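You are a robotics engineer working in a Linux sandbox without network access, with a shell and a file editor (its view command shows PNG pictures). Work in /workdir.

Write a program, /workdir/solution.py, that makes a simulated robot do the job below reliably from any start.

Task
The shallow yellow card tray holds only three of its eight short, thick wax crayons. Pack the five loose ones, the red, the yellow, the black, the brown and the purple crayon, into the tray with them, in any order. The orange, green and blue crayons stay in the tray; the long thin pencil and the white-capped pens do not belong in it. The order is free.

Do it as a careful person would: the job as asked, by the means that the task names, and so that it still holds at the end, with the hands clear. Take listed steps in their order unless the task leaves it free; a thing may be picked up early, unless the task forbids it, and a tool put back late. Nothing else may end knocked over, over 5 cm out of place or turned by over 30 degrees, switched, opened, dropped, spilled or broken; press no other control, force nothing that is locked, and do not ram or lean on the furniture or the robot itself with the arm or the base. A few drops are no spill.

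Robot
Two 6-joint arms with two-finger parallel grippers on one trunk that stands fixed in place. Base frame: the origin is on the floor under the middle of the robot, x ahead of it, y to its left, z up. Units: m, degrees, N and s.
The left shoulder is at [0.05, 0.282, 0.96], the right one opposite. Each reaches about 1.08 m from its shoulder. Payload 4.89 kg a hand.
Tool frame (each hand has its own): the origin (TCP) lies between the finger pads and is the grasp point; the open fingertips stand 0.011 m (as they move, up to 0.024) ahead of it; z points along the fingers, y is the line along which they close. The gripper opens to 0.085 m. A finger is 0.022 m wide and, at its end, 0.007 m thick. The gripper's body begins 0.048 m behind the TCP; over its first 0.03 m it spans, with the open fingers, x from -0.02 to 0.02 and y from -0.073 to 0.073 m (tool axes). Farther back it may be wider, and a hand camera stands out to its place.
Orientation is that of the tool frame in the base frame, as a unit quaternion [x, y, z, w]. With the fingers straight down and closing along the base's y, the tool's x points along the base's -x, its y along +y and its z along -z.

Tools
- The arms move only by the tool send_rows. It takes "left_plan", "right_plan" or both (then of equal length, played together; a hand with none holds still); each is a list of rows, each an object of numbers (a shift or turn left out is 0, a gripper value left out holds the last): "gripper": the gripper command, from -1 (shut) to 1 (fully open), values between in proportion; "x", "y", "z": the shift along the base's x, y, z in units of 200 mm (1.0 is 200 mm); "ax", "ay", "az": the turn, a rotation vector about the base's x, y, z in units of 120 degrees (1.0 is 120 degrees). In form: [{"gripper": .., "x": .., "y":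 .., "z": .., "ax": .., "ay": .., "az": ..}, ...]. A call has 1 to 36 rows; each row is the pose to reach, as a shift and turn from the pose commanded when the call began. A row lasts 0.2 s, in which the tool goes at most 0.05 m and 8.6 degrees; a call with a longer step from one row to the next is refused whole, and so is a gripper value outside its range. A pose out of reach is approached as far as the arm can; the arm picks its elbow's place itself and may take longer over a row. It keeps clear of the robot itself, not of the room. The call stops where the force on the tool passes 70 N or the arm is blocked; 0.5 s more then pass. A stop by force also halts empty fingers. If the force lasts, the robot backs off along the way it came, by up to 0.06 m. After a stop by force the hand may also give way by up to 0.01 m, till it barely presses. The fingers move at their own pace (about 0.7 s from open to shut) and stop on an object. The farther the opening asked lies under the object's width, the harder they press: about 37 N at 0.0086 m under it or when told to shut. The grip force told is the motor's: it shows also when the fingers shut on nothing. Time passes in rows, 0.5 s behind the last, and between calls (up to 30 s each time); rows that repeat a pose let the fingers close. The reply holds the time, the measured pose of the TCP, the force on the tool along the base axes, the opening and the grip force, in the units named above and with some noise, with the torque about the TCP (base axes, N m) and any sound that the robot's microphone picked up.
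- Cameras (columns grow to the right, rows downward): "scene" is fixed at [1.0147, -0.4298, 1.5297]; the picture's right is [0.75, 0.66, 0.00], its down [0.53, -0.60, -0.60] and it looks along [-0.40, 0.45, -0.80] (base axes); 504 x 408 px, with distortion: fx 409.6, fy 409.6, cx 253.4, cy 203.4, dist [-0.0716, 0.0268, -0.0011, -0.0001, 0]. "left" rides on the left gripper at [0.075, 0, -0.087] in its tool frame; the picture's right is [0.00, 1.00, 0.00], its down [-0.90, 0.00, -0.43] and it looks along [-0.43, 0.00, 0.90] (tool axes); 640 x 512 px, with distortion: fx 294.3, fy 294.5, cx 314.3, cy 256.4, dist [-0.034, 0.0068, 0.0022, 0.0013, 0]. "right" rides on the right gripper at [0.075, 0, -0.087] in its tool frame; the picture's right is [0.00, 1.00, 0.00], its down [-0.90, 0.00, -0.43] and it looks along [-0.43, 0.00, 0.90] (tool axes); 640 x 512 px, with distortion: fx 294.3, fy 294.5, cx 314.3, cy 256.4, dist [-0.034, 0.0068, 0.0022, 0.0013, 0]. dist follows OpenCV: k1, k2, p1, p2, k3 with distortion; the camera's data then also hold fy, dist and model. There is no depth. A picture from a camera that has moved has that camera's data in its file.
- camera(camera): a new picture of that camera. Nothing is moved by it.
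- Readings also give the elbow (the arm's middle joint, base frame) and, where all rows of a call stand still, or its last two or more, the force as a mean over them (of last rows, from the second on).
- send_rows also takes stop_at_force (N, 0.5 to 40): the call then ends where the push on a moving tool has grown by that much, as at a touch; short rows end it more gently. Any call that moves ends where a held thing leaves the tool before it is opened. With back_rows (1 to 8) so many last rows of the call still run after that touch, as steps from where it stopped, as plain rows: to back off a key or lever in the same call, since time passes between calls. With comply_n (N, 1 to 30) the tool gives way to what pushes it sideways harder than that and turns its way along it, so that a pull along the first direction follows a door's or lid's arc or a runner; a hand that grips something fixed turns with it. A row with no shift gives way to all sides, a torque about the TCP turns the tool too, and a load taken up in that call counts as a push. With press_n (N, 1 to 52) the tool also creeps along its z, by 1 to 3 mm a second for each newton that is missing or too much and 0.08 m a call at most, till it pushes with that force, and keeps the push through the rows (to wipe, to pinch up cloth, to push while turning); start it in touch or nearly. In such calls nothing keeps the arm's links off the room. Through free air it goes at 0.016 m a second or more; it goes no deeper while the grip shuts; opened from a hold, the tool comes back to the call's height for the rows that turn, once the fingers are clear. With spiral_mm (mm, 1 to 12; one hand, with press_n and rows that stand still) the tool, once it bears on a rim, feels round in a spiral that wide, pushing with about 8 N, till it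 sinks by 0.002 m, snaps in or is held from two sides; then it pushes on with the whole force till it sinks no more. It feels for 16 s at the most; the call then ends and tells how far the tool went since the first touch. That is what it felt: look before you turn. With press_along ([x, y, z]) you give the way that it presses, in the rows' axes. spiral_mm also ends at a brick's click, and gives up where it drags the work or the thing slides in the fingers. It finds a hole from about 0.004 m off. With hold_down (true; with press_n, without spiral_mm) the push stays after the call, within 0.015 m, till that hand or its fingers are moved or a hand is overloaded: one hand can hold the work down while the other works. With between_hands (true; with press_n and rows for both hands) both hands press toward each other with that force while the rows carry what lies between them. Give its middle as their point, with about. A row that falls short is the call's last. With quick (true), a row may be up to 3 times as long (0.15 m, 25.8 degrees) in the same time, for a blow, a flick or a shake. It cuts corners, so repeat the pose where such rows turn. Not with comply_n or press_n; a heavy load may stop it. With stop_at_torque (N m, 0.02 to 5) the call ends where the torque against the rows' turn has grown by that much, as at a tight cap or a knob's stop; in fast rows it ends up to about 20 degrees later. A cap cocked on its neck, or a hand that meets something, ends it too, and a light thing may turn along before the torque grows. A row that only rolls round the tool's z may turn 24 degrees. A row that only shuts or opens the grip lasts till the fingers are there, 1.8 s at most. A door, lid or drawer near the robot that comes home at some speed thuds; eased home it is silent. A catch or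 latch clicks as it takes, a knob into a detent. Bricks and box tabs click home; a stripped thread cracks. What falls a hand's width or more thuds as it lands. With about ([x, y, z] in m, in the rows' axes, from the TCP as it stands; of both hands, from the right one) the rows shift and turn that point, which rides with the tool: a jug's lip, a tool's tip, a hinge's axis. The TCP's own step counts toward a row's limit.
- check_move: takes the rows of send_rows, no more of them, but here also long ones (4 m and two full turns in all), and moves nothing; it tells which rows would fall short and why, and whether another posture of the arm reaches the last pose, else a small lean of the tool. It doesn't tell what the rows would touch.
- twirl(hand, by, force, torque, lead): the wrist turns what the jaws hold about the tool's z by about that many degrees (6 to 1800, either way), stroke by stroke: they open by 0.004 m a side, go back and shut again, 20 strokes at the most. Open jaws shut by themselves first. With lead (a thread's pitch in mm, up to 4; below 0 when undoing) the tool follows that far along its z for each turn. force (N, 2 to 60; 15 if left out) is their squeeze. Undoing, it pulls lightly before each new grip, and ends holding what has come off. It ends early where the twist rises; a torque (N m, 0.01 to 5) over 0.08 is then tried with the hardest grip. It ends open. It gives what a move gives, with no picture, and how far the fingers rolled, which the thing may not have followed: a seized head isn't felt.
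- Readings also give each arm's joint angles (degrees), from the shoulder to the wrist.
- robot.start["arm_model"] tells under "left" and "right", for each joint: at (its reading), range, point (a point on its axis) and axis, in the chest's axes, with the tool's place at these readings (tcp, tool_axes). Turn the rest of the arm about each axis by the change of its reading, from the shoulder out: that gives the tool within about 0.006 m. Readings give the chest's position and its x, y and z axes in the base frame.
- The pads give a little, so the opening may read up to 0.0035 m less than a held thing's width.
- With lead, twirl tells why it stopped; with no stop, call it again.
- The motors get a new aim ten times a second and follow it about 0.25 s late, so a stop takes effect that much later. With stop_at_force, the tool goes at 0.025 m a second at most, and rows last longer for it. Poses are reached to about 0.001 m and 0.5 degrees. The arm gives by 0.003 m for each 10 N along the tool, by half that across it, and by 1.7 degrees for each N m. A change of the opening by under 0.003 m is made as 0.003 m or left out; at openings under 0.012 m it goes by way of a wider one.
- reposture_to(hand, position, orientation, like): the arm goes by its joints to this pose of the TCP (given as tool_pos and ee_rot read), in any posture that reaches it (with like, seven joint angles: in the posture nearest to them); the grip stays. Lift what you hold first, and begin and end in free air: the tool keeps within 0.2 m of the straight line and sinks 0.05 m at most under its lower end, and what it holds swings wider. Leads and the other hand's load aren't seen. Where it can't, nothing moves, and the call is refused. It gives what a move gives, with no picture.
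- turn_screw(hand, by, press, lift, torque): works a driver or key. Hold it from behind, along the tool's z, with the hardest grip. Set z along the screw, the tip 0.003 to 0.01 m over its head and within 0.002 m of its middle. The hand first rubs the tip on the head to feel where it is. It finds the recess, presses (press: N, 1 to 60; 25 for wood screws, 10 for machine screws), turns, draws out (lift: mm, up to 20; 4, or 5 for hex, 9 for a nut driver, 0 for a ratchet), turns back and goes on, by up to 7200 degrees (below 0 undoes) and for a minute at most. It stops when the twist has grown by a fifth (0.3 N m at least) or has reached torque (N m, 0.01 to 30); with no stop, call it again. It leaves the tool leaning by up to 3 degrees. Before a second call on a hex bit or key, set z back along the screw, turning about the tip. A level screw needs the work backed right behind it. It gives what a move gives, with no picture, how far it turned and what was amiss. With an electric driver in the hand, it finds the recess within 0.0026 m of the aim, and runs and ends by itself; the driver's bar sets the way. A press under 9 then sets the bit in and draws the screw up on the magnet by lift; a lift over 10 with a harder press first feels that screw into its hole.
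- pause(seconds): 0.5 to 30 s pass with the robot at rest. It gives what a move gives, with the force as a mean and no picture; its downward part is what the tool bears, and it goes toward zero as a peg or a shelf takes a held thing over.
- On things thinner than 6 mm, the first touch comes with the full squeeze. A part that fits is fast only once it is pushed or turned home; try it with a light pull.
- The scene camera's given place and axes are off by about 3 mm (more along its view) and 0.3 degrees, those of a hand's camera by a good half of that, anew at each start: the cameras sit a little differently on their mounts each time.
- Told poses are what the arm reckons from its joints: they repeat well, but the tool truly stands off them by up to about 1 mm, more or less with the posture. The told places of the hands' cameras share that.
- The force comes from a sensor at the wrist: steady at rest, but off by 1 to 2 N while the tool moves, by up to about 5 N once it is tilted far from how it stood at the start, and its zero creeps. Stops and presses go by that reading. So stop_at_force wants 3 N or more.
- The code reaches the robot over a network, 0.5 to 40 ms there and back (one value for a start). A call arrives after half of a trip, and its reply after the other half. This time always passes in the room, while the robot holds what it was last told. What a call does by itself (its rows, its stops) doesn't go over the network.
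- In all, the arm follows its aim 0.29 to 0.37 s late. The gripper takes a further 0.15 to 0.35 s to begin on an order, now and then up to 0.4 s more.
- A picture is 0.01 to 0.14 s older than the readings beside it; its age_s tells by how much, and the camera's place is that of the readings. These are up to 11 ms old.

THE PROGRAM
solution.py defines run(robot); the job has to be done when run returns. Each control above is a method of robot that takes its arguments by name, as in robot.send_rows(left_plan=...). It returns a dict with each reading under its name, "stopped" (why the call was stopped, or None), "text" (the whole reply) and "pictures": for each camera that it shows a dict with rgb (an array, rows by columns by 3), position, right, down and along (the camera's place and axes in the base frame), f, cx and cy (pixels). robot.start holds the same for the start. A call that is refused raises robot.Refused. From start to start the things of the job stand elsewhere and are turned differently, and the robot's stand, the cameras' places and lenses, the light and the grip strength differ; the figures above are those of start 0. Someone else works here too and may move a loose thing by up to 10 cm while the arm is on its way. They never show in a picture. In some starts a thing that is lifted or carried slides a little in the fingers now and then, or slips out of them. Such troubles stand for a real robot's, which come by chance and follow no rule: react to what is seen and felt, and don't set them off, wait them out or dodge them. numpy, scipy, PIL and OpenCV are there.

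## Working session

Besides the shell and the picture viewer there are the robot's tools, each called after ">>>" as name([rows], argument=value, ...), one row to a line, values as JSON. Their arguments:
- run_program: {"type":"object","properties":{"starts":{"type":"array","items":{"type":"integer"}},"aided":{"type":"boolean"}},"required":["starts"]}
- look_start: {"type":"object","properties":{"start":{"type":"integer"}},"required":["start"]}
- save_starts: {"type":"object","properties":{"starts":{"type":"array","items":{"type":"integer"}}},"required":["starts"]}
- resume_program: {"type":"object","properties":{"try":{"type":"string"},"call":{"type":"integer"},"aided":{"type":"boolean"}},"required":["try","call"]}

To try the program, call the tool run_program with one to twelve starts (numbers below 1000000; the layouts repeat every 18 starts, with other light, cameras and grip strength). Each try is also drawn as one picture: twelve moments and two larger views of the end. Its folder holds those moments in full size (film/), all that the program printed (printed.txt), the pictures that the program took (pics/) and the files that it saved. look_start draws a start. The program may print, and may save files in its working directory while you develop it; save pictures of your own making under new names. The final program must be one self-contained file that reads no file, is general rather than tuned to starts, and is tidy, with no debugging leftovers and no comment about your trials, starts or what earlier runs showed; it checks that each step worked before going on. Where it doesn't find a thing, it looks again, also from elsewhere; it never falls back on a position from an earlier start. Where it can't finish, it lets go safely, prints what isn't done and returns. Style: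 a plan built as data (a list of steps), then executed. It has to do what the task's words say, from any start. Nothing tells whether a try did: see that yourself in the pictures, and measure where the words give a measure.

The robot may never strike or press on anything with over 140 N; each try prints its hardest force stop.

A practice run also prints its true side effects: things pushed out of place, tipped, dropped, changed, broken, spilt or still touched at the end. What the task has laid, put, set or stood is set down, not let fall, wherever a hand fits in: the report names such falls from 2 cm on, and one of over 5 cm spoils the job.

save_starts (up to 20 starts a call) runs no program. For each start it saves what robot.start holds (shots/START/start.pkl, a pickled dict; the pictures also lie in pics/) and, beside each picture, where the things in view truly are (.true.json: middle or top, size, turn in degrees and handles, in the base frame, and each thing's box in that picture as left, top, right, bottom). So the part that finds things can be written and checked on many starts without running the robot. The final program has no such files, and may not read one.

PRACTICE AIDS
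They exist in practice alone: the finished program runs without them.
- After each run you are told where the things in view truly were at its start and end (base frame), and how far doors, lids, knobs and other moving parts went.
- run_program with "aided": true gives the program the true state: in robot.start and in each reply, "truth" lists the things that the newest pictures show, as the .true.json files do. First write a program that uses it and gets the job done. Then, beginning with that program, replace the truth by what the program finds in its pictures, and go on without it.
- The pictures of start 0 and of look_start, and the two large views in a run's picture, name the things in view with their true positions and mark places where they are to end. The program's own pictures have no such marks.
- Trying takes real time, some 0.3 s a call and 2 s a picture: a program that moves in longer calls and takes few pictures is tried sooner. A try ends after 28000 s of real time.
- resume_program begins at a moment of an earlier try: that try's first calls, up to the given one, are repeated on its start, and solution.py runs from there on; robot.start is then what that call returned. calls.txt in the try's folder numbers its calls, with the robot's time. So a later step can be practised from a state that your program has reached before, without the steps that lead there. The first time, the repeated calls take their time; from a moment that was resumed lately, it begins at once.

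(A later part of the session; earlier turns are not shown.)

```bash
cd /workdir; ls runs/002_start0 runs/002_start0/pics | head -40; grep -v "^\[{" runs/002_start0/printed.txt | cut -c1-260 | head -120
```

```text
runs/002_start0:
calls.txt
film
film.png
log.pkl
pics
printed.txt
solution.py

runs/002_start0/pics:
000_left.json
000_left.png
000_right.json
000_right.png
000_scene.json
000_scene.png
003_left.json
003_left.png
007_left.json
007_left.png
014_left.json
014_left.png
022_left.json
022_left.png
029_left.json
029_left.png
036_left.json
036_left.png
043_left.json
043_left.png
046_left.json
046_left.png
048_left.json
048_left.png
050_left.json
050_left.png
051_scene.json
051_scene.png
053_left.json
053_left.png
<class 'list'> [{'name': 'wax crayon', 'centre': [0.8, 0.2, 0.765], 'size': [0.01, 0.01, 0.086], 'yaw': -90.0, 'tilt': 90, 'foot_top_z': [0.76, 0.77]}, {'name': 'crayon tray inside', 'top': [0.771, -0.02, 0.762], 'size': [0.126, 0.092], 'yaw': -70.0}, {'name':
go t 1.7 pos [0.6, -0.3502, 1.0499] err [ 0.  -0.2 -0.1] [0. 0. 0.] F [-0.4, 0.3, -0.1] w 0.0852 0.1 None [] elb 97.2
go t 3.8 pos [0.7999, 0.2006, 0.8993] err [-0.1  0.6 -0.7] [ 0.    0.   -0.11] F [-0.3, -0.1, 0.0] w 0.0852 0.1 None [] elb 66.2
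t: 3.8
left_tool_pos: [0.7999, 0.2006, 0.8993]
left_ee_rot: [0.001, 1.0, 0.0, 0.0]
left_wrist_force: [-0.3, -0.1, 0.0]
left_torque: [0.02, -0.03, 0.0]
left_width: 0.0852
left_grip_force: 0.1
left_joint angles: [6.5, 43.0, 0.0, 66.2, 109.2, 90.0, 6.5]
left_elbow: [0.3469, 0.38, 1.2709]
right_tool_pos: [0.6, -0.35, 1.05]
right_ee_rot: [0.0, 1.0, 0.0, 0.0]
right_wrist_force: [-0.6, 0.8, -0.1]
right_torque: [-0.12, -0.08, 0.0]
right_width: 0.0852
right_grip_force: 0.2
right_joint angles: [-6.9, 6.2, 0.0, 97.1, 103.4, 90.0, -6.8]
right_elbow: [0.107, -0.4189, 1.382]
left joints allow a turn about the tool's z of: [180.0, -160.0]
chest position: [0.0, 0.0, 0.96]
chest axes: [[1.0, -0.0001, 0.0], [0.0001, 1.0, 0.0], [0.0, 0.0, 1.0]]
dict_keys(['stopped', 'text', 't', 'left_tool_pos', 'left_ee_rot', 'left_wrist_force', 'left_torque', 'left_width', 'left_grip_force', 'left_joint angles', 'left_elbow', 'right_tool_pos', 'right_ee_rot', 'right_wrist_force', 'right_torque', 'right_width', 'rig
taken dict_keys(['stopped', 'text', 'taken', 'truth', 'pictures'])
go t 5.7 pos [0.8, 0.3004, 0.83] err [0.  0.4 0. ] [ 0.    0.   -0.11] F [-0.2, -0.6, 0.1] w 0.0852 0.1 None [] elb 75.3
grip t 7.2 pos [0.8, 0.3003, 0.83] err [0.  0.3 0. ] [ 0.    0.   -0.11] F [0.0, -0.8, 0.1] w 0.0852 0.1 None [] elb 75.3
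go t 8.6 pos [0.8001, 0.3004, 0.7769] err [ 0.1  0.4 -0.1] [ 0.    0.   -0.11] F [0.2, -0.5, 0.7] w 0.0852 0.0 None [] elb 76.8
touch t 11.1 pos [0.8, 0.3001, 0.7707] err [0.  0.1 5.7] [ 0.    0.   -0.11] F [0.8, -0.2, 0.9] w 0.0852 0.6 stopped in row 10 (left hand): the force on the tool changed by as much as was asked; the commanded pose now lies on the row's line, as far along as th
t: 11.1
left_tool_pos: [0.8, 0.3001, 0.7707]
left_ee_rot: [0.001, 1.0, 0.0, 0.0]
left_wrist_force: [0.8, -0.2, 0.9]
left_torque: [0.05, 0.1, 0.0]
left_width: 0.0852
left_grip_force: 0.6
left_joint angles: [-1.1, 48.6, 0.0, 76.9, 125.6, 90.0, -1.2]
left_elbow: [0.3791, 0.4192, 1.241]
right_tool_pos: [0.6001, -0.35, 1.05]
right_ee_rot: [0.0, 1.0, 0.0, 0.0]
right_wrist_force: [-0.5, 0.8, -0.3]
right_torque: [-0.13, -0.07, 0.02]
right_width: 0.0852
right_grip_force: 0.1
right_joint angles: [-6.8, 6.2, 0.0, 97.1, 103.4, 90.0, -6.8]
right_elbow: [0.107, -0.4189, 1.382]
left joints allow a turn about the tool's z of: [170.0, -170.0]
chest position: [0.0, 0.0, 0.96]
chest axes: [[1.0, 0.0, 0.0], [0.0, 1.0, 0.0], [0.0, 0.0, 1.0]]
stopped in row 10 (left hand): the force on the tool changed by as much as was asked; the commanded pose now lies on the row's line, as far along as the tool got
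pause t 12.1 pos [0.7999, 0.3001, 0.7707] err [-0.1  0.   0. ] [ 0.    0.   -0.11] F [0.0, -0.1, 0.5] w 0.0852 0.0 None [] elb 77.0
go t 13.4 pos [0.8, 0.3001, 0.8099] err [ 0.   0.1 -0.1] [ 0.    0.   -0.11] F [0.2, -0.2, -0.4] w 0.0852 0.0 None [] elb 76.0
grip t 15.5 pos [0.8, 0.3, 0.8099] err [ 0.   0.  -0.1] [ 0.    0.   -0.11] F [0.2, -0.6, -0.2] w 0.0399 0.0 None [] elb 76.0
go t 16.6 pos [0.8003, 0.3001, 0.7878] err [ 0.3  0.1 -0.2] [ 0.    0.   -0.11] F [-0.1, -0.1, 0.2] w 0.0399 0.0 None [] elb 76.6
touch t 18.8 pos [0.8002, 0.3, 0.7824] err [0.2 0.  6.4] [ 0.    0.   -0.11] F [0.1, -0.1, 0.7] w 0.0399 0.0 stopped in row 8 (left hand): the force on the tool changed by as much as was asked; the commanded pose now lies on the row's line, as far along as the
t: 18.8
left_tool_pos: [0.8002, 0.3, 0.7824]
left_ee_rot: [0.001, 1.0, 0.0, 0.0]
left_wrist_force: [0.1, -0.1, 0.7]
left_torque: [0.04, 0.04, 0.01]
left_width: 0.0399
left_grip_force: 0.0
left_joint angles: [-1.1, 47.7, 0.0, 76.7, 124.4, 90.0, -1.1]
left_elbow: [0.374, 0.4191, 1.2457]
right_tool_pos: [0.6, -0.35, 1.05]
right_ee_rot: [0.0, 1.0, 0.0, 0.0]
right_wrist_force: [-0.4, 0.3, -0.5]
right_torque: [-0.06, -0.06, 0.01]
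right_width: 0.0852
right_grip_force: 0.0
right_joint angles: [-6.8, 6.2, 0.0, 97.1, 103.4, 90.0, -6.8]
right_elbow: [0.107, -0.4189, 1.382]
left joints allow a turn about the tool's z of: [170.0, -170.0]
chest position: [0.0, 0.0, 0.96]
chest axes: [[1.0, 0.0, 0.0], [0.0, 1.0, 0.0], [0.0, 0.0, 1.0]]
stopped in row 8 (left hand): the force on the tool changed by as much as was asked; the commanded pose now lies on the row's line, as far along as the tool got
pause t 19.8 pos [0.8002, 0.3, 0.7824] err [0. 0. 0.] [ 0.    0.   -0.11] F [0.0, -0.5, 0.2] w 0.0399 0.0 None [] elb 76.7
go t 20.9 pos [0.8001, 0.3, 0.81] err [0.1 0.  0. ] [ 0.    0.   -0.11] F [0.1, -0.1, -0.1] w 0.0399 0.0 None [] elb 76.0
grip t 22.8 pos [0.7996, 0.3005, 0.81] err [-0.4  0.5  0. ] [ 0.    0.   -0.11] F [0.4, -0.1, -0.1] w 0.0249 0.2 None [] elb 76.1
go t 23.9 pos [0.7996, 0.3003, 0.7877] err [-0.4  0.3 -0.3] [ 0.    0.   -0.11] F [0.4, -0.2, 0.1] w 0.0249 0.1 None [] elb 76.7
touch t 26.0 pos [0.7997, 0.3003, 0.784] err [-0.3  0.3  8. ] [ 0.    0.   -0.11] F [0.1, -0.4, 1.4] w 0.0249 0.1 stopped in row 8 (left hand): the force on the tool changed by as much as was asked; the commanded pose now lies on the row's line, as far along a
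t: 26.0
left_tool_pos: [0.7997, 0.3003, 0.784]
left_ee_rot: [0.001, 1.0, 0.0, 0.0]
left_wrist_force: [0.1, -0.4, 1.4]
left_torque: [0.07, -0.02, 0.0]
left_width: 0.0249
left_grip_force: 0.1
left_joint angles: [-1.1, 47.5, 0.0, 76.8, 124.3, 90.0, -1.2]
left_elbow: [0.3741, 0.4188, 1.2471]
right_tool_pos: [0.6001, -0.35, 1.05]
right_ee_rot: [0.0, 1.0, 0.0, 0.0]
right_wrist_force: [-0.5, 0.2, -0.4]
right_torque: [-0.05, -0.05, 0.0]
right_width: 0.0852
right_grip_force: 0.1
right_joint angles: [-6.8, 6.2, 0.0, 97.1, 103.4, 90.0, -6.8]
right_elbow: [0.107, -0.4189, 1.382]
left joints allow a turn about the tool's z of: [170.0, -170.0]
chest position: [0.0, 0.0, 0.96]
chest axes: [[1.0, 0.0, 0.0], [0.0, 1.0, 0.0], [0.0, 0.0, 1.0]]
stopped in row 8 (left hand): the force on the tool changed by as much as was asked; the commanded pose now lies on the row's line, as far along as the tool got
pause t 27.0 pos [0.7996, 0.3002, 0.784] err [-0.1 -0.1  0. ] [ 0.    0.   -0.11] F [0.1, -0.4, 0.5] w 0.0249 0.0 None [] elb 76.8
go t 28.1 pos [0.8, 0.3005, 0.8099] err [ 0.   0.5 -0.1] [ 0.   -0.11 -0.11] F [-0.2, 0.1, -0.3] w 0.0249 0.0 None [] elb 76.0
grip t 30.0 pos [0.8, 0.3005, 0.8099] err [ 0.   0.5 -0.1] [ 0.   -0.11 -0.11] F [-0.2, -0.2, -0.1] w 0.0159 0.0 None [] elb 76.0
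go t 31.1 pos [0.7997, 0.3003, 0.7875] err [-0.3  0.3 -0.5] [ 0.    0.   -0.11] F [0.1, -0.3, 0.5] w 0.0159 0.0 None [] elb 76.7
touch t 32.9 pos [0.7999, 0.3003, 0.7841] err [-0.1  0.3  8.1] [ 0.    0.   -0.11] F [0.1, 0.0, 0.8] w 0.0159 0.0 stopped in row 6 (left hand): the force on the tool changed by as much as was asked; the commanded pose now lies on the row's line, as far along a
t: 32.9
left_tool_pos: [0.7999, 0.3003, 0.7841]
left_ee_rot: [0.001, 1.0, 0.0, 0.0]
left_wrist_force: [0.1, 0.0, 0.8]
left_torque: [0.01, -0.01, 0.01]
left_width: 0.0159
left_grip_force: 0.0
left_joint angles: [-1.1, 47.5, 0.0, 76.8, 124.3, 90.0, -1.2]
left_elbow: [0.374, 0.419, 1.2472]
right_tool_pos: [0.6, -0.35, 1.05]
right_ee_rot: [0.0, 1.0, 0.0, 0.0]
right_wrist_force: [-0.4, 0.6, -0.5]
right_torque: [-0.12, -0.05, 0.01]
```

```bash
cd /workdir; grep -E "^(go|grip|touch|pause|close|open) " runs/002_start0/printed.txt | cut -c1-150 | tail -18; python3 - <<'E'
import pickle,cv2,numpy as np
L=pickle.load(open('/workdir/runs/002_start0/log.pkl','rb'))
print([l['tag'] for l in L])
for l in L:
    if l['tag'] in('held','over','down','opened'): print(l['tag'],[ (o['centre'],o['yaw'],o['tilt']) for o in l['truth'] if o['name']=='wax crayon'][:1])
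d={l['tag']:l['pic']['rgb'][:,:,::-1] for l in L}
t=['high','pre','held','over','down','up2']
M=np.vstack([np.hstack([d[k] for k in t[:3]]),np.hstack([d[k] for k in t[3:]])])
cv2.imwrite('/workdir/dev/z.png',M)
E
```

```text
touch t 32.9 pos [0.7999, 0.3003, 0.7841] err [-0.1  0.3  8.1] [ 0.    0.   -0.11] F [0.1, 0.0, 0.8] w 0.0159 0.0 stopped in row 6 (left hand): the fo
pause t 34.0 pos [0.7999, 0.3003, 0.7841] err [0. 0. 0.] [ 0.    0.   -0.11] F [0.2, -0.1, 0.4] w 0.0159 0.1 None [] elb 76.8
go t 35.0 pos [0.8004, 0.2994, 0.8095] err [ 0.4 -0.6 -0.5] [ 0.   -0.11 -0.11] F [-0.4, -0.4, -0.8] w 0.0159 0.1 None [] elb 75.9
grip t 36.9 pos [0.8004, 0.2994, 0.8096] err [ 0.4 -0.6 -0.4] [ 0.   -0.11 -0.11] F [0.0, -0.2, -0.3] w 0.0099 0.0 None [] elb 75.9
go t 38.1 pos [0.7998, 0.2998, 0.7879] err [-0.2 -0.2 -0.1] [ 0.   -0.11 -0.11] F [0.3, -0.2, 0.3] w 0.0099 0.2 None [] elb 76.7
touch t 40.1 pos [0.8001, 0.2997, 0.7842] err [ 0.1 -0.3  8.2] [ 0.    0.   -0.11] F [0.2, -0.4, 1.0] w 0.0099 0.0 stopped in row 8 (left hand): the f
pause t 41.1 pos [0.8, 0.2997, 0.7842] err [-0.1  0.   0. ] [ 0.   -0.11 -0.11] F [0.0, -0.6, 0.4] w 0.0099 0.0 None [] elb 76.8
go t 42.2 pos [0.7999, 0.2996, 0.8099] err [-0.1 -0.4 -0.1] [ 0.   -0.11 -0.11] F [0.2, 0.0, -0.6] w 0.0099 0.1 None [] elb 76.1
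go t 43.9 pos [0.7998, 0.1996, 0.81] err [-0.2 -0.4  0. ] [ 0.   -0.11 -0.11] F [-0.2, 0.3, 0.2] w 0.03 0.2 None [] elb 70.8
go t 45.4 pos [0.7999, 0.1997, 0.7845] err [-0.1 -0.3 -0.5] [ 0.   -0.11 -0.11] F [0.1, -0.3, 0.7] w 0.03 0.1 None [] elb 71.5
close t 47.7 pos [0.7999, 0.1998, 0.7845] err [-0.1 -0.2 -0.5] [ 0.   -0.11 -0.11] F [-0.1, 0.0, 0.8] w 0.0099 24.7 None [] elb 71.5
go t 49.5 pos [0.8002, 0.2003, 0.8204] err [0.2 0.3 0.4] [ 0.   -0.11 -0.11] F [-0.2, -0.2, -0.7] w 0.0099 24.5 None [] elb 70.4
go t 52.0 pos [0.7666, -0.0089, 0.8203] err [-0.3 -0.2  0.3] [-0.11 -0.02 -0.19] F [-0.3, -0.1, -0.2] w 0.0099 24.8 None [] elb 55.7
go t 53.3 pos [0.7665, -0.0085, 0.805] err [-0.4  0.2  0. ] [-0.11 -0.02 -0.19] F [0.2, 0.0, 0.5] w 0.0099 24.2 None [] elb 56.3
go t 55.0 pos [0.7667, -0.0086, 0.7878] err [-0.2  0.1  0.3] [-0.11 -0.02 -0.19] F [-0.4, -0.2, 0.7] w 0.0099 24.9 None [] elb 56.9
open t 57.2 pos [0.7667, -0.0086, 0.7878] err [-0.2  0.1  0.3] [-0.11 -0.02  0.28] F [0.0, 0.2, 0.8] w 0.0144 0.0 None [] elb 56.9
go t 59.5 pos [0.7665, -0.0088, 0.82] err [-0.4 -0.1  0. ] [-0.11 -0.02  0.28] F [-0.1, -0.2, 0.1] w 0.0144 0.1 None [] elb 55.8
go t 61.5 pos [0.7668, -0.0091, 0.8701] err [-0.1 -0.4  0.1] [0.21 0.15 0.28] F [0.1, -0.1, 0.1] w 0.0849 0.1 None [] elb 52.5
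['high', 'open0.085', 'open0.04', 'open0.025', 'open0.016', 'open0.01', 'pre', 'low', 'closed', 'held', 'over', 'over2', 'down', 'opened', 'up', 'up2']
held [([0.8, 0.2, 0.8], -90.0, 90)]
over [([0.767, -0.009, 0.8], -70.0, 90)]
down [([0.766, -0.009, 0.768], -70.0, 90)]
opened [([0.766, -0.009, 0.767], -71.0, 90)]
```

View /workdir/dev/z.png

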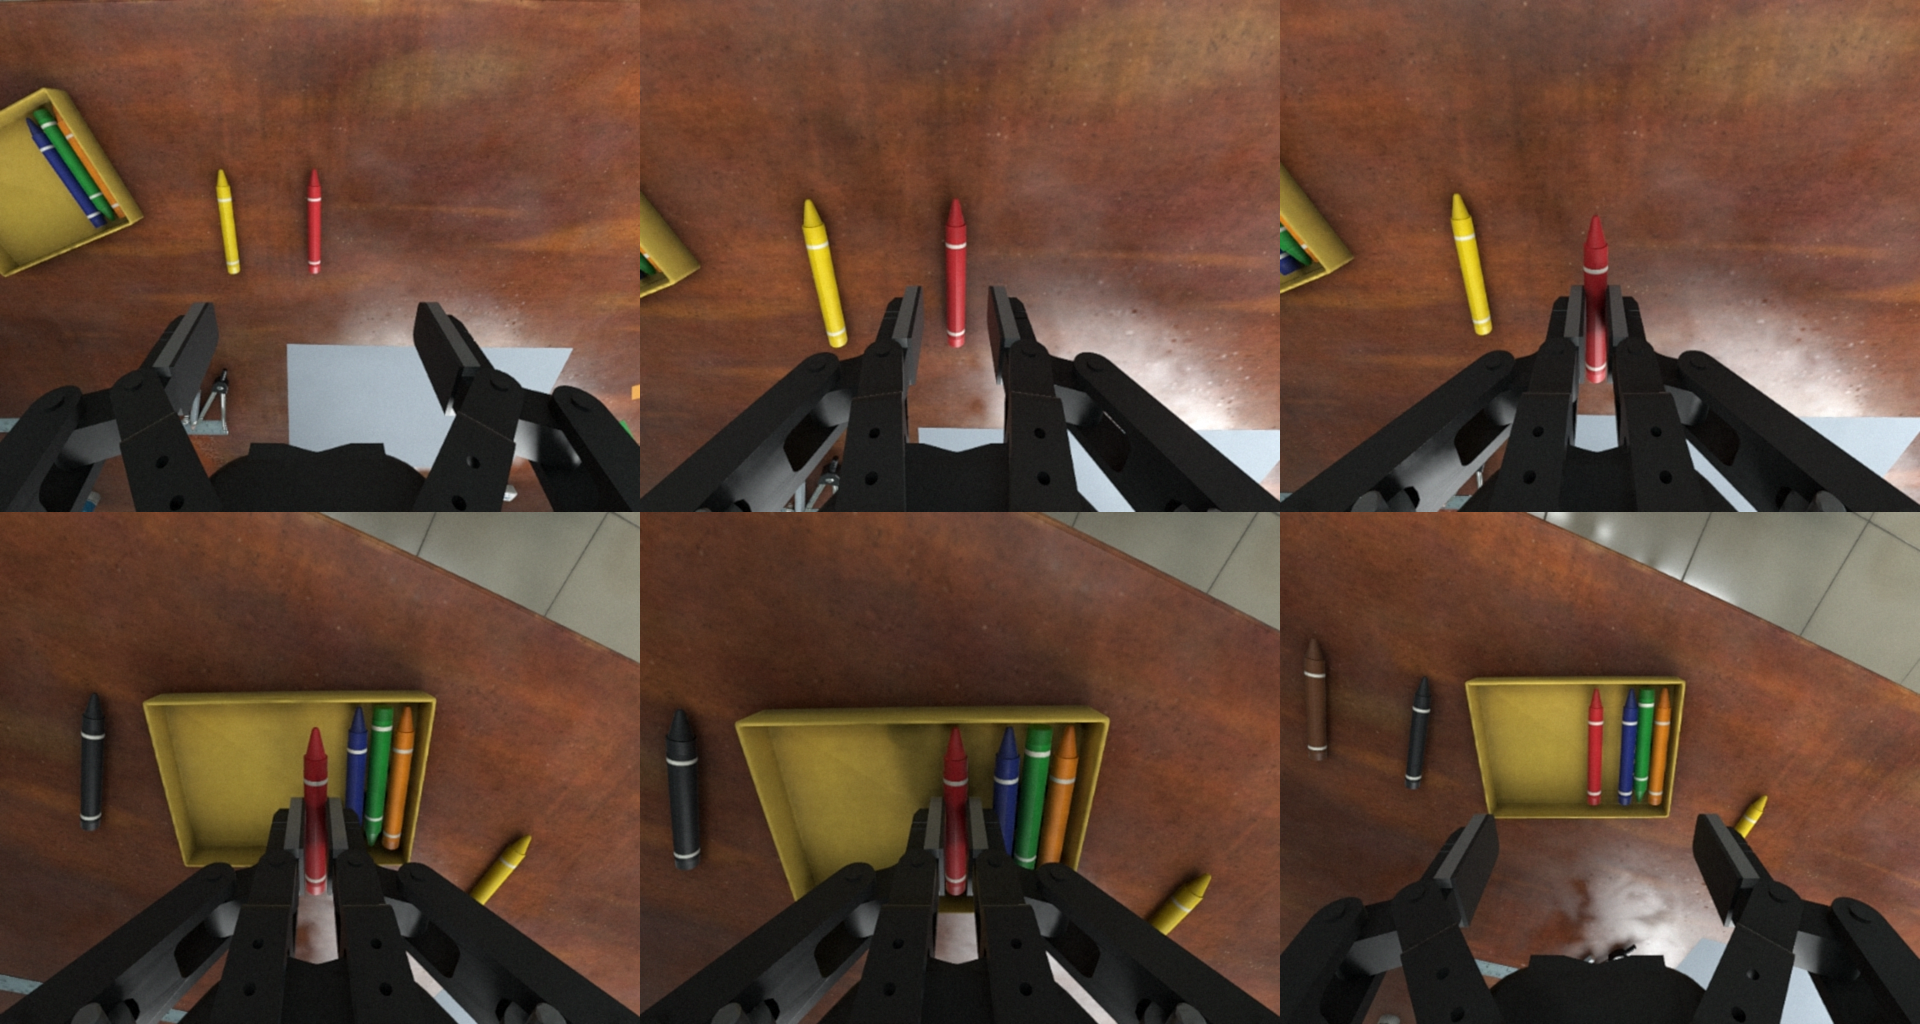

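```bash
cd /workdir; python3 - <<'E'
import pickle,cv2,numpy as np
L=pickle.load(open('/workdir/runs/002_start0/log.pkl','rb'))
d={l['tag']:l for l in L}
for t in ['over2','down','opened','up']:
    print(t,[(o['centre'],o['yaw']) for o in d[t]['truth'] if o['name']=='wax crayon' and abs(o['centre'][1])<0.05])
def project(p,P):
    q=(P-p['position'])@np.array([p['right'],p['down'],p['along']]).T
    x,y=q[...,0]/q[...,2],q[...,1]/q[...,2];k1,k2,p1,p2,k3=p['dist'];r=x*x+y*y;g=1+r*(k1+r*(k2+r*k3))
    return np.stack([p['f']*(x*g+2*p1*x*y+p2*(r+2*x*x))+p['cx'],p['fy']*(y*g+p1*(r+2*y*y)+2*p2*x*y)+p['cy']],-1)
def ortho(p,c,yaw,hs,ht,res=0.0002):
    a=np.radians(yaw);u=np.array([np.cos(a),np.sin(a),0]);v=np.array([-u[1],u[0],0])
    s,t=np.meshgrid(np.arange(-hs,hs,res),np.arange(-ht,ht,res))
    uv=project(p,np.array(c)+s[...,None]*u-t[...,None]*v).astype('f')
    im=cv2.remap(p['rgb'],uv[...,0],uv[...,1],cv2.INTER_CUBIC)[:,:,::-1].copy()
    for k in np.arange(-0.1,0.1,0.01):
        x=int(round((k+hs)/res)); cv2.line(im,(x,0),(x,14 if abs(k)>1e-6 else 30),(255,255,255))
        y=int(round((k+ht)/res)); cv2.line(im,(0,y),(14 if abs(k)>1e-6 else 30,y),(255,255,255))
    return im
A=[ortho(d[t]['pic'],[0.8,0.2,0.765],0,0.08,0.015) for t in('high','pre','low','closed')]
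B=ortho(d['up2']['pic'],[0.771,-0.02,0.778],-70,0.08,0.06)
C=ortho(d['up2']['pic'],[0.771,-0.02,0.762],-70,0.08,0.06)
D=cv2.resize(d['pre']['pic']['rgb'][270:390,235:395,::-1],(800,600),interpolation=cv2.INTER_CUBIC)
cv2.imwrite('dev/z.png',np.vstack([np.hstack([np.vstack(A),D]),np.hstack([B,C])]))
print(d['pre']['pic']['position'],d['pre']['pic']['right'],d['pre']['pic']['along'],d['pre']['state']['left_tool_pos'])
E
```

```text
over2 [([0.767, -0.009, 0.785], -70.0), ([0.759, 0.012, 0.767], -70.0), ([0.755, 0.023, 0.767], 110.0), ([0.751, 0.034, 0.767], -70.0)]
down [([0.766, -0.009, 0.768], -70.0), ([0.759, 0.012, 0.767], -70.0), ([0.755, 0.023, 0.767], 110.0), ([0.751, 0.034, 0.767], -70.0)]
opened [([0.766, -0.009, 0.767], -71.0), ([0.758, 0.013, 0.767], -71.0), ([0.755, 0.023, 0.767], 110.0), ([0.751, 0.034, 0.767], -70.0)]
up [([0.766, -0.009, 0.767], -71.0), ([0.758, 0.013, 0.767], -71.0), ([0.755, 0.023, 0.767], 110.0), ([0.751, 0.034, 0.767], -70.0)]
[0.7245 0.2008 0.8969] [1.2e-03 1.0e+00 6.0e-04] [ 0.4331 -0.     -0.9014] [0.7998, 0.1996, 0.81]
```

View /workdir/dev/z.png

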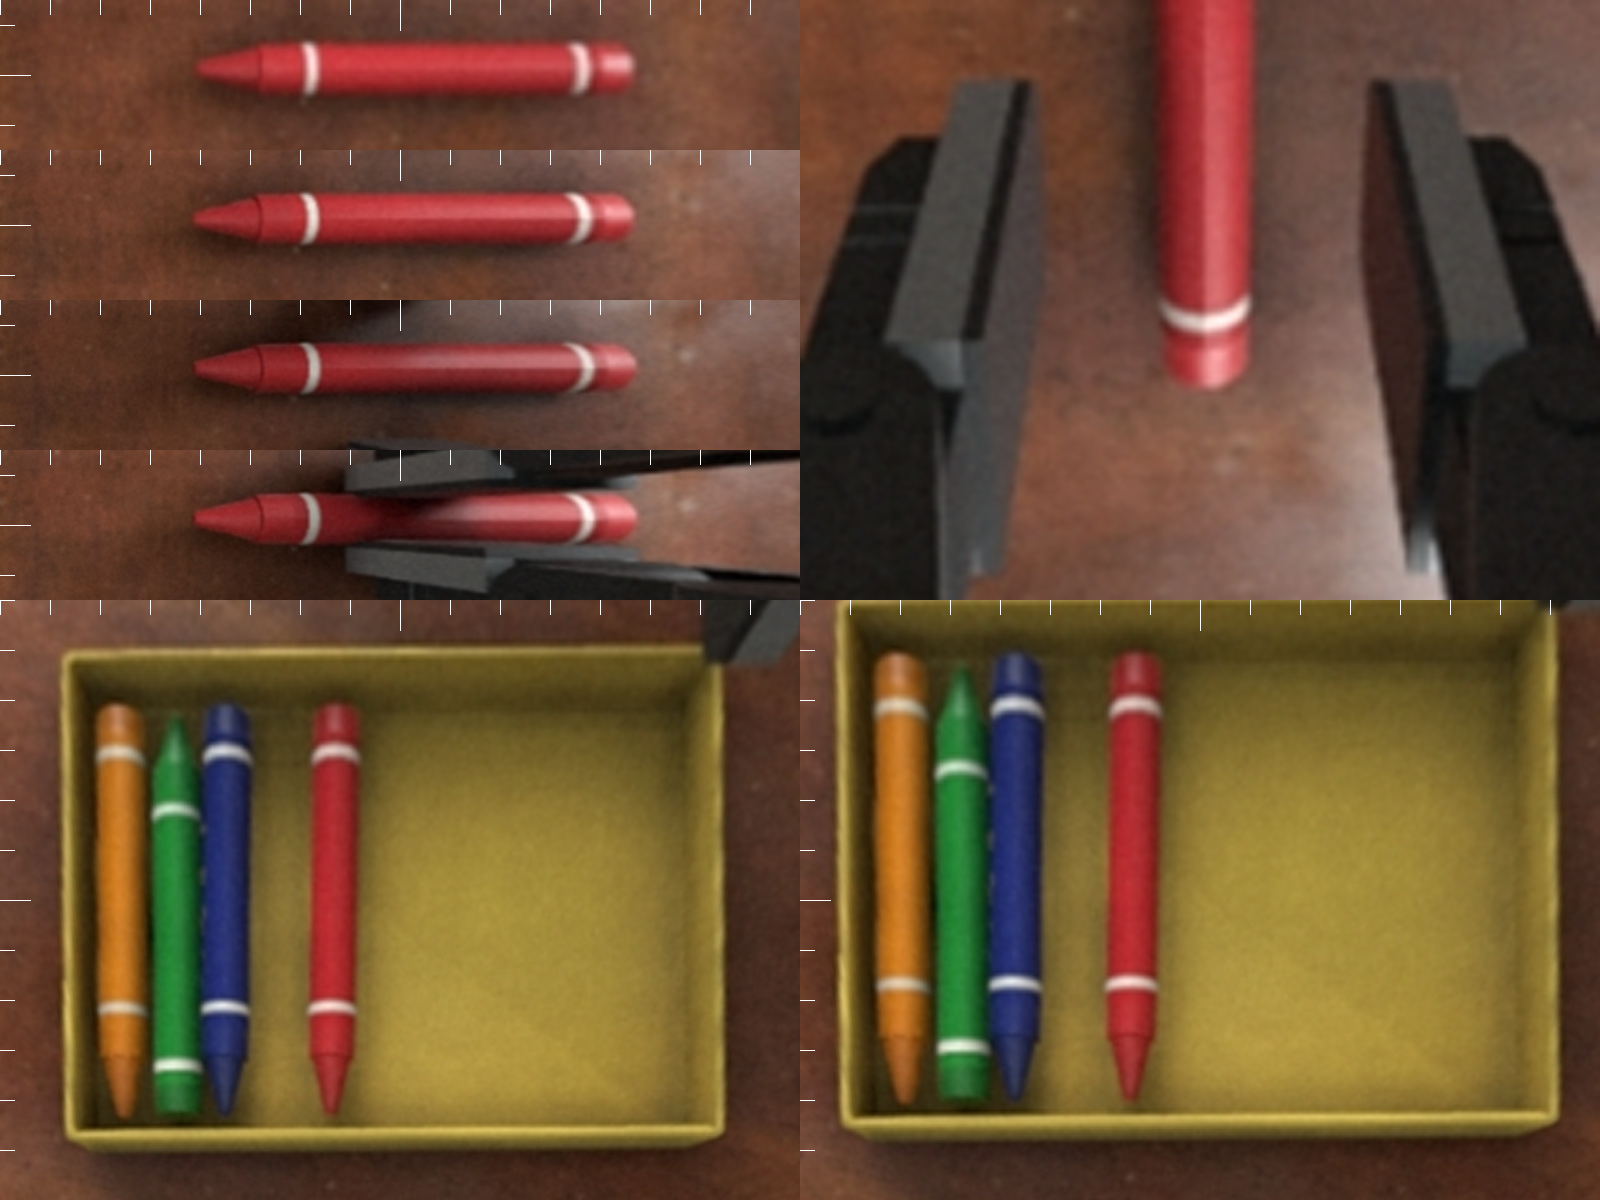

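```bash
cd /workdir; cat > solution.py <<'E'
import numpy as np, pickle
from scipy.spatial.transform import Rotation as Rot
from scipy.optimize import linear_sum_assignment
DOWN=Rot.from_quat([0,1,0,0]); UP=np.array([0,0,1.]); HANDS=('left','right'); TZ=0.76
def rot(a):
    a=np.asarray(a,float)
    return Rot.from_euler('ZXY',a*[1,1,-1],degrees=True)*DOWN     # yaw, roll, pitch
def head(y): return np.array([np.cos(np.radians(y)),np.sin(np.radians(y)),0])
def wrap(a): return (a+180)%360-180
class Arm:
    def __init__(s,start,h):
        m=start['arm_model'][h]; P=np.array(m['point'])+start['chest position']; n=np.array(m['axis'][1]); tcp=np.array(m['tcp'])+start['chest position']
        fl=lambda v:np.linalg.norm(v-(v@n)*n)
        s.base=P[0]; s.a=fl(P[3]-P[1]); s.b=fl(P[4]-P[3]); ax=np.array(m['axis'][5]); s.d5=abs((P[6]-P[5])@ax)
        W=P[5]+((P[6]-P[5])@ax)*ax; s.d6=np.linalg.norm(tcp-W); s.off=(W-s.base)@n
    def bend(s,p,R):
        z=R.apply([0,0,1]); W=p-s.d6*z-s.base; r=np.hypot(W[...,0],W[...,1])
        ph=np.arctan2(W[...,1],W[...,0])-np.arcsin(s.off/r); n=np.stack([-np.sin(ph),np.cos(ph),0*ph],-1)
        f=np.cross(z,n); f/=np.linalg.norm(f,axis=-1,keepdims=True)
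        Q=W-s.d5*f-s.off*n; D=(Q*Q).sum(-1)
        return np.degrees(np.arccos(np.clip((D-s.a**2-s.b**2)/(2*s.a*s.b),-1,1)))
def ext(w): return np.interp(w,[0.01,0.025,0.04,0.06,0.085],[0.0242,0.024,0.0226,0.019,0.011])
def low(R,w):
    M=R.as_matrix(); return -M[...,2,2]*ext(w)+np.abs(M[...,2,0])*0.011+np.abs(M[...,2,1])*(w/2+0.007)
class J:
    def __init__(s,r):
        s.r=r; s.last=r.start; s.log=[]; s.arm={h:Arm(r.start,h) for h in HANDS}; s.truth=r.start['truth']
    def pose(s,h):
        return np.array(s.last[h+'_tool_pos']),(Rot.from_quat(s.last[h+'_ee_rot'])*DOWN.inv()).as_euler('ZXY',degrees=True)*[1,1,-1]
    def go(s,h,p=None,a=None,w=None,step=0.03,hold=0,tag='',**k):
        p0,a0=s.pose(h); p=p0 if p is None else np.array(p,float); a=a0 if a is None else np.array(a,float)
        n=int(max(1,np.ceil(np.linalg.norm(p-p0)/step),np.ceil(np.abs(a-a0).sum()/7)))
        n=min(n,36-hold); rows=[]
        for i in list(range(1,n+1))+[n]*hold:
            f=i/n; row=dict(zip(['x','y','z','ax','ay','az'],map(float,np.r_[(p-p0)*f/.2,(rot(a0+(a-a0)*f)*rot(a0).inv()).as_rotvec(degrees=True)/120])))
            if w is not None: row['gripper']=w/0.085*2-1
            rows.append(row)
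        r=s.last=s.r.send_rows(**{h+'_plan':rows},**k); q,b=s.pose(h)
        print(' ',tag,h,'t',r['t'],'err',np.round((q-p)*1000,1),np.round(b-a,1),'F',r[h+'_wrist_force'],'w',r[h+'_width'],r[h+'_grip_force'],'elb',r[h+'_joint angles'][3],round(float(s.arm[h].bend(q,rot(b))),1),(r['stopped'] or '')[:110],{k:v for k,v in r.items() if 'sound' in k or 'hear' in k} or '')
        return r
    def pic(s,c,tag,**k):
        r=s.r.camera(camera=c); s.truth=r['truth']
        s.log.append(dict(tag=tag,cam=c,pic=r['pictures'][c],truth=r['truth'],state={k:v for k,v in s.last.items() if k not in('pictures','truth')},**k))
        for o in s.truth:
            if o['name']=='crayon tray inside':
                if np.hypot(*(np.array(o['top'])-s.tc)[:2])>0.002: print('TRAY MOVED',tag,s.tc,s.ty,o)
                s.tc=np.array(o['top']); s.ty=o['yaw']
    def crayons(s): return [o for o in s.truth if o['name']=='wax crayon']
    def inside(s):
        out=[]
        for o in s.crayons():
            d=np.array(o['centre'])-s.tc; u,v=d@head(s.ty),d@head(s.ty+90)
            if abs(u)<0.066 and abs(v)<0.048: out.append((round(float(u)*1000,1),round(float(v)*1000,1),round(float(d[2])*1000),(o['yaw']-s.ty+90)%180-90,o['tilt']))
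        return sorted(out)
    def near(s,p): return min(s.crayons(),key=lambda o:np.linalg.norm(np.array(o['centre'])-p))
    def options(s,h,pts,yaw,rolls,hov):
        out={}
        for pitch in range(-30,31,5):
            A=np.array([(wrap(yaw+f),r,pitch) for f in(0,180) for r in rolls],float); R=rot(A); z=R.apply([0,0,1])
            b=np.min([s.arm[h].bend(p-0.02*z+UP*dz,R) for p in pts for dz in(0,hov)],0)
            c=np.abs(A[:,1])*1.5+np.maximum(0,30-b)*0.7+(b<15)*1000+np.maximum(0,np.abs(A[:,0])-90)*0.1+(np.abs(A[:,0])>135)*1000
            out[pitch]=(c.min(),A[c.argmin()])
        return out
    def plan(s,c,yaw,lanes):
        best=None
        for h in HANDS:
            a=s.options(h,[c],yaw,(-5,0,5),0.05); b=s.options(h,[s.tc+head(s.ty)*u for u in lanes],s.ty+90,range(-30,31,3),0.04)
            for p in a:
                k=a[p][0]+b[p][0]+abs(p)+(0 if (c[1]>s.tc[1])==(h=='left') else 3)
                if best is None or k<best[0]: best=(k,h,a[p][1],b[p][1])
        return best
def run(robot):
    j=J(robot)
    try: job(j)
    finally: pickle.dump(j.log,open('log.pkl','wb'))
def job(j):
    o=[o for o in j.truth if o['name']=='crayon tray inside'][0]; j.tc=np.array(o['top']); j.ty=o['yaw']
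    todo=[np.array(o['centre']) for o in j.crayons() if o['centre'][2]<0.766]
    park={'left':[0.55,0.40,1.0],'right':[0.55,-0.40,1.0]}
    print('tray',j.tc,j.ty)
    for h,sg in(('left',1),('right',-1)):
        j.go(h,[min(j.tc[0],0.85)-0.02,j.tc[1]+sg*0.17,TZ+0.19],[0,0,-10],tag='survey'); j.pic(h,'survey')
    n=3; fails=0
    while todo and fails<3:
        lanes=lambda n:(min(-0.058+0.011*(n-1)+0.021+0.016,0.044),-0.058+0.011*(n-1)+0.022)
        C=np.array([[j.plan(c,0,lanes(n+k))[0] for k in range(len(todo))] for c in todo]); i,k=linear_sum_assignment(C**2)
        c=todo.pop(int(i[k==0][0])); yaw=0
        cost,h,a,b=j.plan(c,yaw,lanes(n)); print('CRAYON',c,h,a,b,round(cost,1))
        oth=HANDS[h=='left']
        if np.linalg.norm(j.pose(oth)[0]-park[oth])>0.01: j.go(oth,park[oth],[0,0,0],step=0.04,tag='park')
        for _ in range(3):
            R=rot(a); z=R.apply([0,0,1]); g=(low(R,0.024)+0.0008-0.005)/-z[2]; p=c-g*z
            j.go(h,p+UP*0.05,a,w=0.024,step=0.04,tag='hover'); j.pic(h,'hover',target=c)
            o=j.near(c)
            if np.linalg.norm(o['centre']-c)<0.003 and abs((o['yaw']+90-yaw+90)%180-90)<3: break
            print('MOVED',c,o); c=np.array(o['centre']); yaw=o['yaw']+90
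            cost,h2,a,b=j.plan(c,yaw,lanes(n))
            if h2!=h: j.go(h,park[h],[0,0,0],step=0.04,tag='park'); h=h2
        j.go(h,p+UP*0.004,a,step=0.012,tag='down',stop_at_force=6)
        j.go(h,p-UP*0.005,a,step=0.001,tag='touch',stop_at_force=4)
        q,aa=j.pose(h); print('   table',round(q[2]-low(rot(aa),0.024),4))
        j.go(h,q+UP*0.0008,a); j.go(h,w=0.005,hold=1,tag='close'); q,aa=j.pose(h)
        j.go(h,p+UP*0.035,a,step=0.012,tag='lift'); j.pic(h,'held')
        def inhand(tag):
            q,aa=j.pose(h); o=j.near(q); d=rot(aa).inv().apply(np.array(o['centre'])-q)
            print('   inhand',tag,np.round(d*1000,1),'g',round(g*1000,1),o['tilt'],o['yaw']); 
            if j.last[h+'_width']<0.008 or np.linalg.norm(d)>0.05: print('LOST',tag,o,j.last['text'][-400:]); todo.append(np.array(o['centre'])); return None
            if np.linalg.norm(d-[0,0,g])>0.002 or abs(o['tilt']-90)>1: print('SLID',tag,np.round(d*1000,1),o)
            return d
        d=inhand('held')
        if d is None: fails+=1; continue
        Rb=rot(b); e,f=lanes(n); tgt=lambda u,dz:j.tc+head(j.ty)*u+UP*(0.005+dz)-Rb.apply(d*[1,0,1])
        j.go(h,tgt(e,0.028),b,tag='carry'); j.pic(h,'over'); d=inhand('over')
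        if d is None: fails+=1; continue
        j.go(h,tgt(e,0.028),b,tag='align')
        j.go(h,tgt(e,0.006),b,step=0.005,tag='enter',stop_at_force=4)
        j.go(h,tgt(e,-0.004),b,step=0.001,tag='floor',stop_at_force=4); dz=j.pose(h)[0][2]-tgt(e,0)[2]; print('   floor',round(dz*1000,1))
        j.go(h,tgt(e,dz+0.0015),b)
        j.go(h,tgt(f,dz+0.0015),b,step=0.002,tag='slide',stop_at_force=5)
        j.go(h,tgt(f,dz+0.0005),b); j.pic(h,'laid'); print('   before',j.inside(),'hand',round((j.pose(h)[0]+Rb.apply(d)-j.tc)@head(j.ty)*1000,1))
        j.go(h,w=0.014,hold=1,tag='open')
        q=j.pose(h)[0]; j.go(h,q-Rb.apply([0,0,0.03]),b,step=0.006,tag='out')
        v=j.tc+UP*0.10; a2=[b[0],0,0]
        while j.arm[h].bend(v,rot(a2))<25: v=v-0.01*(v-j.arm[h].base)*[1,1,0]
        j.go(h,v,a2,w=0.085,tag='view'); j.pic(h,'tray'); print('   after',j.inside())
        n+=1
    j.pic('scene','end')
E
```

```text
(no output)
```

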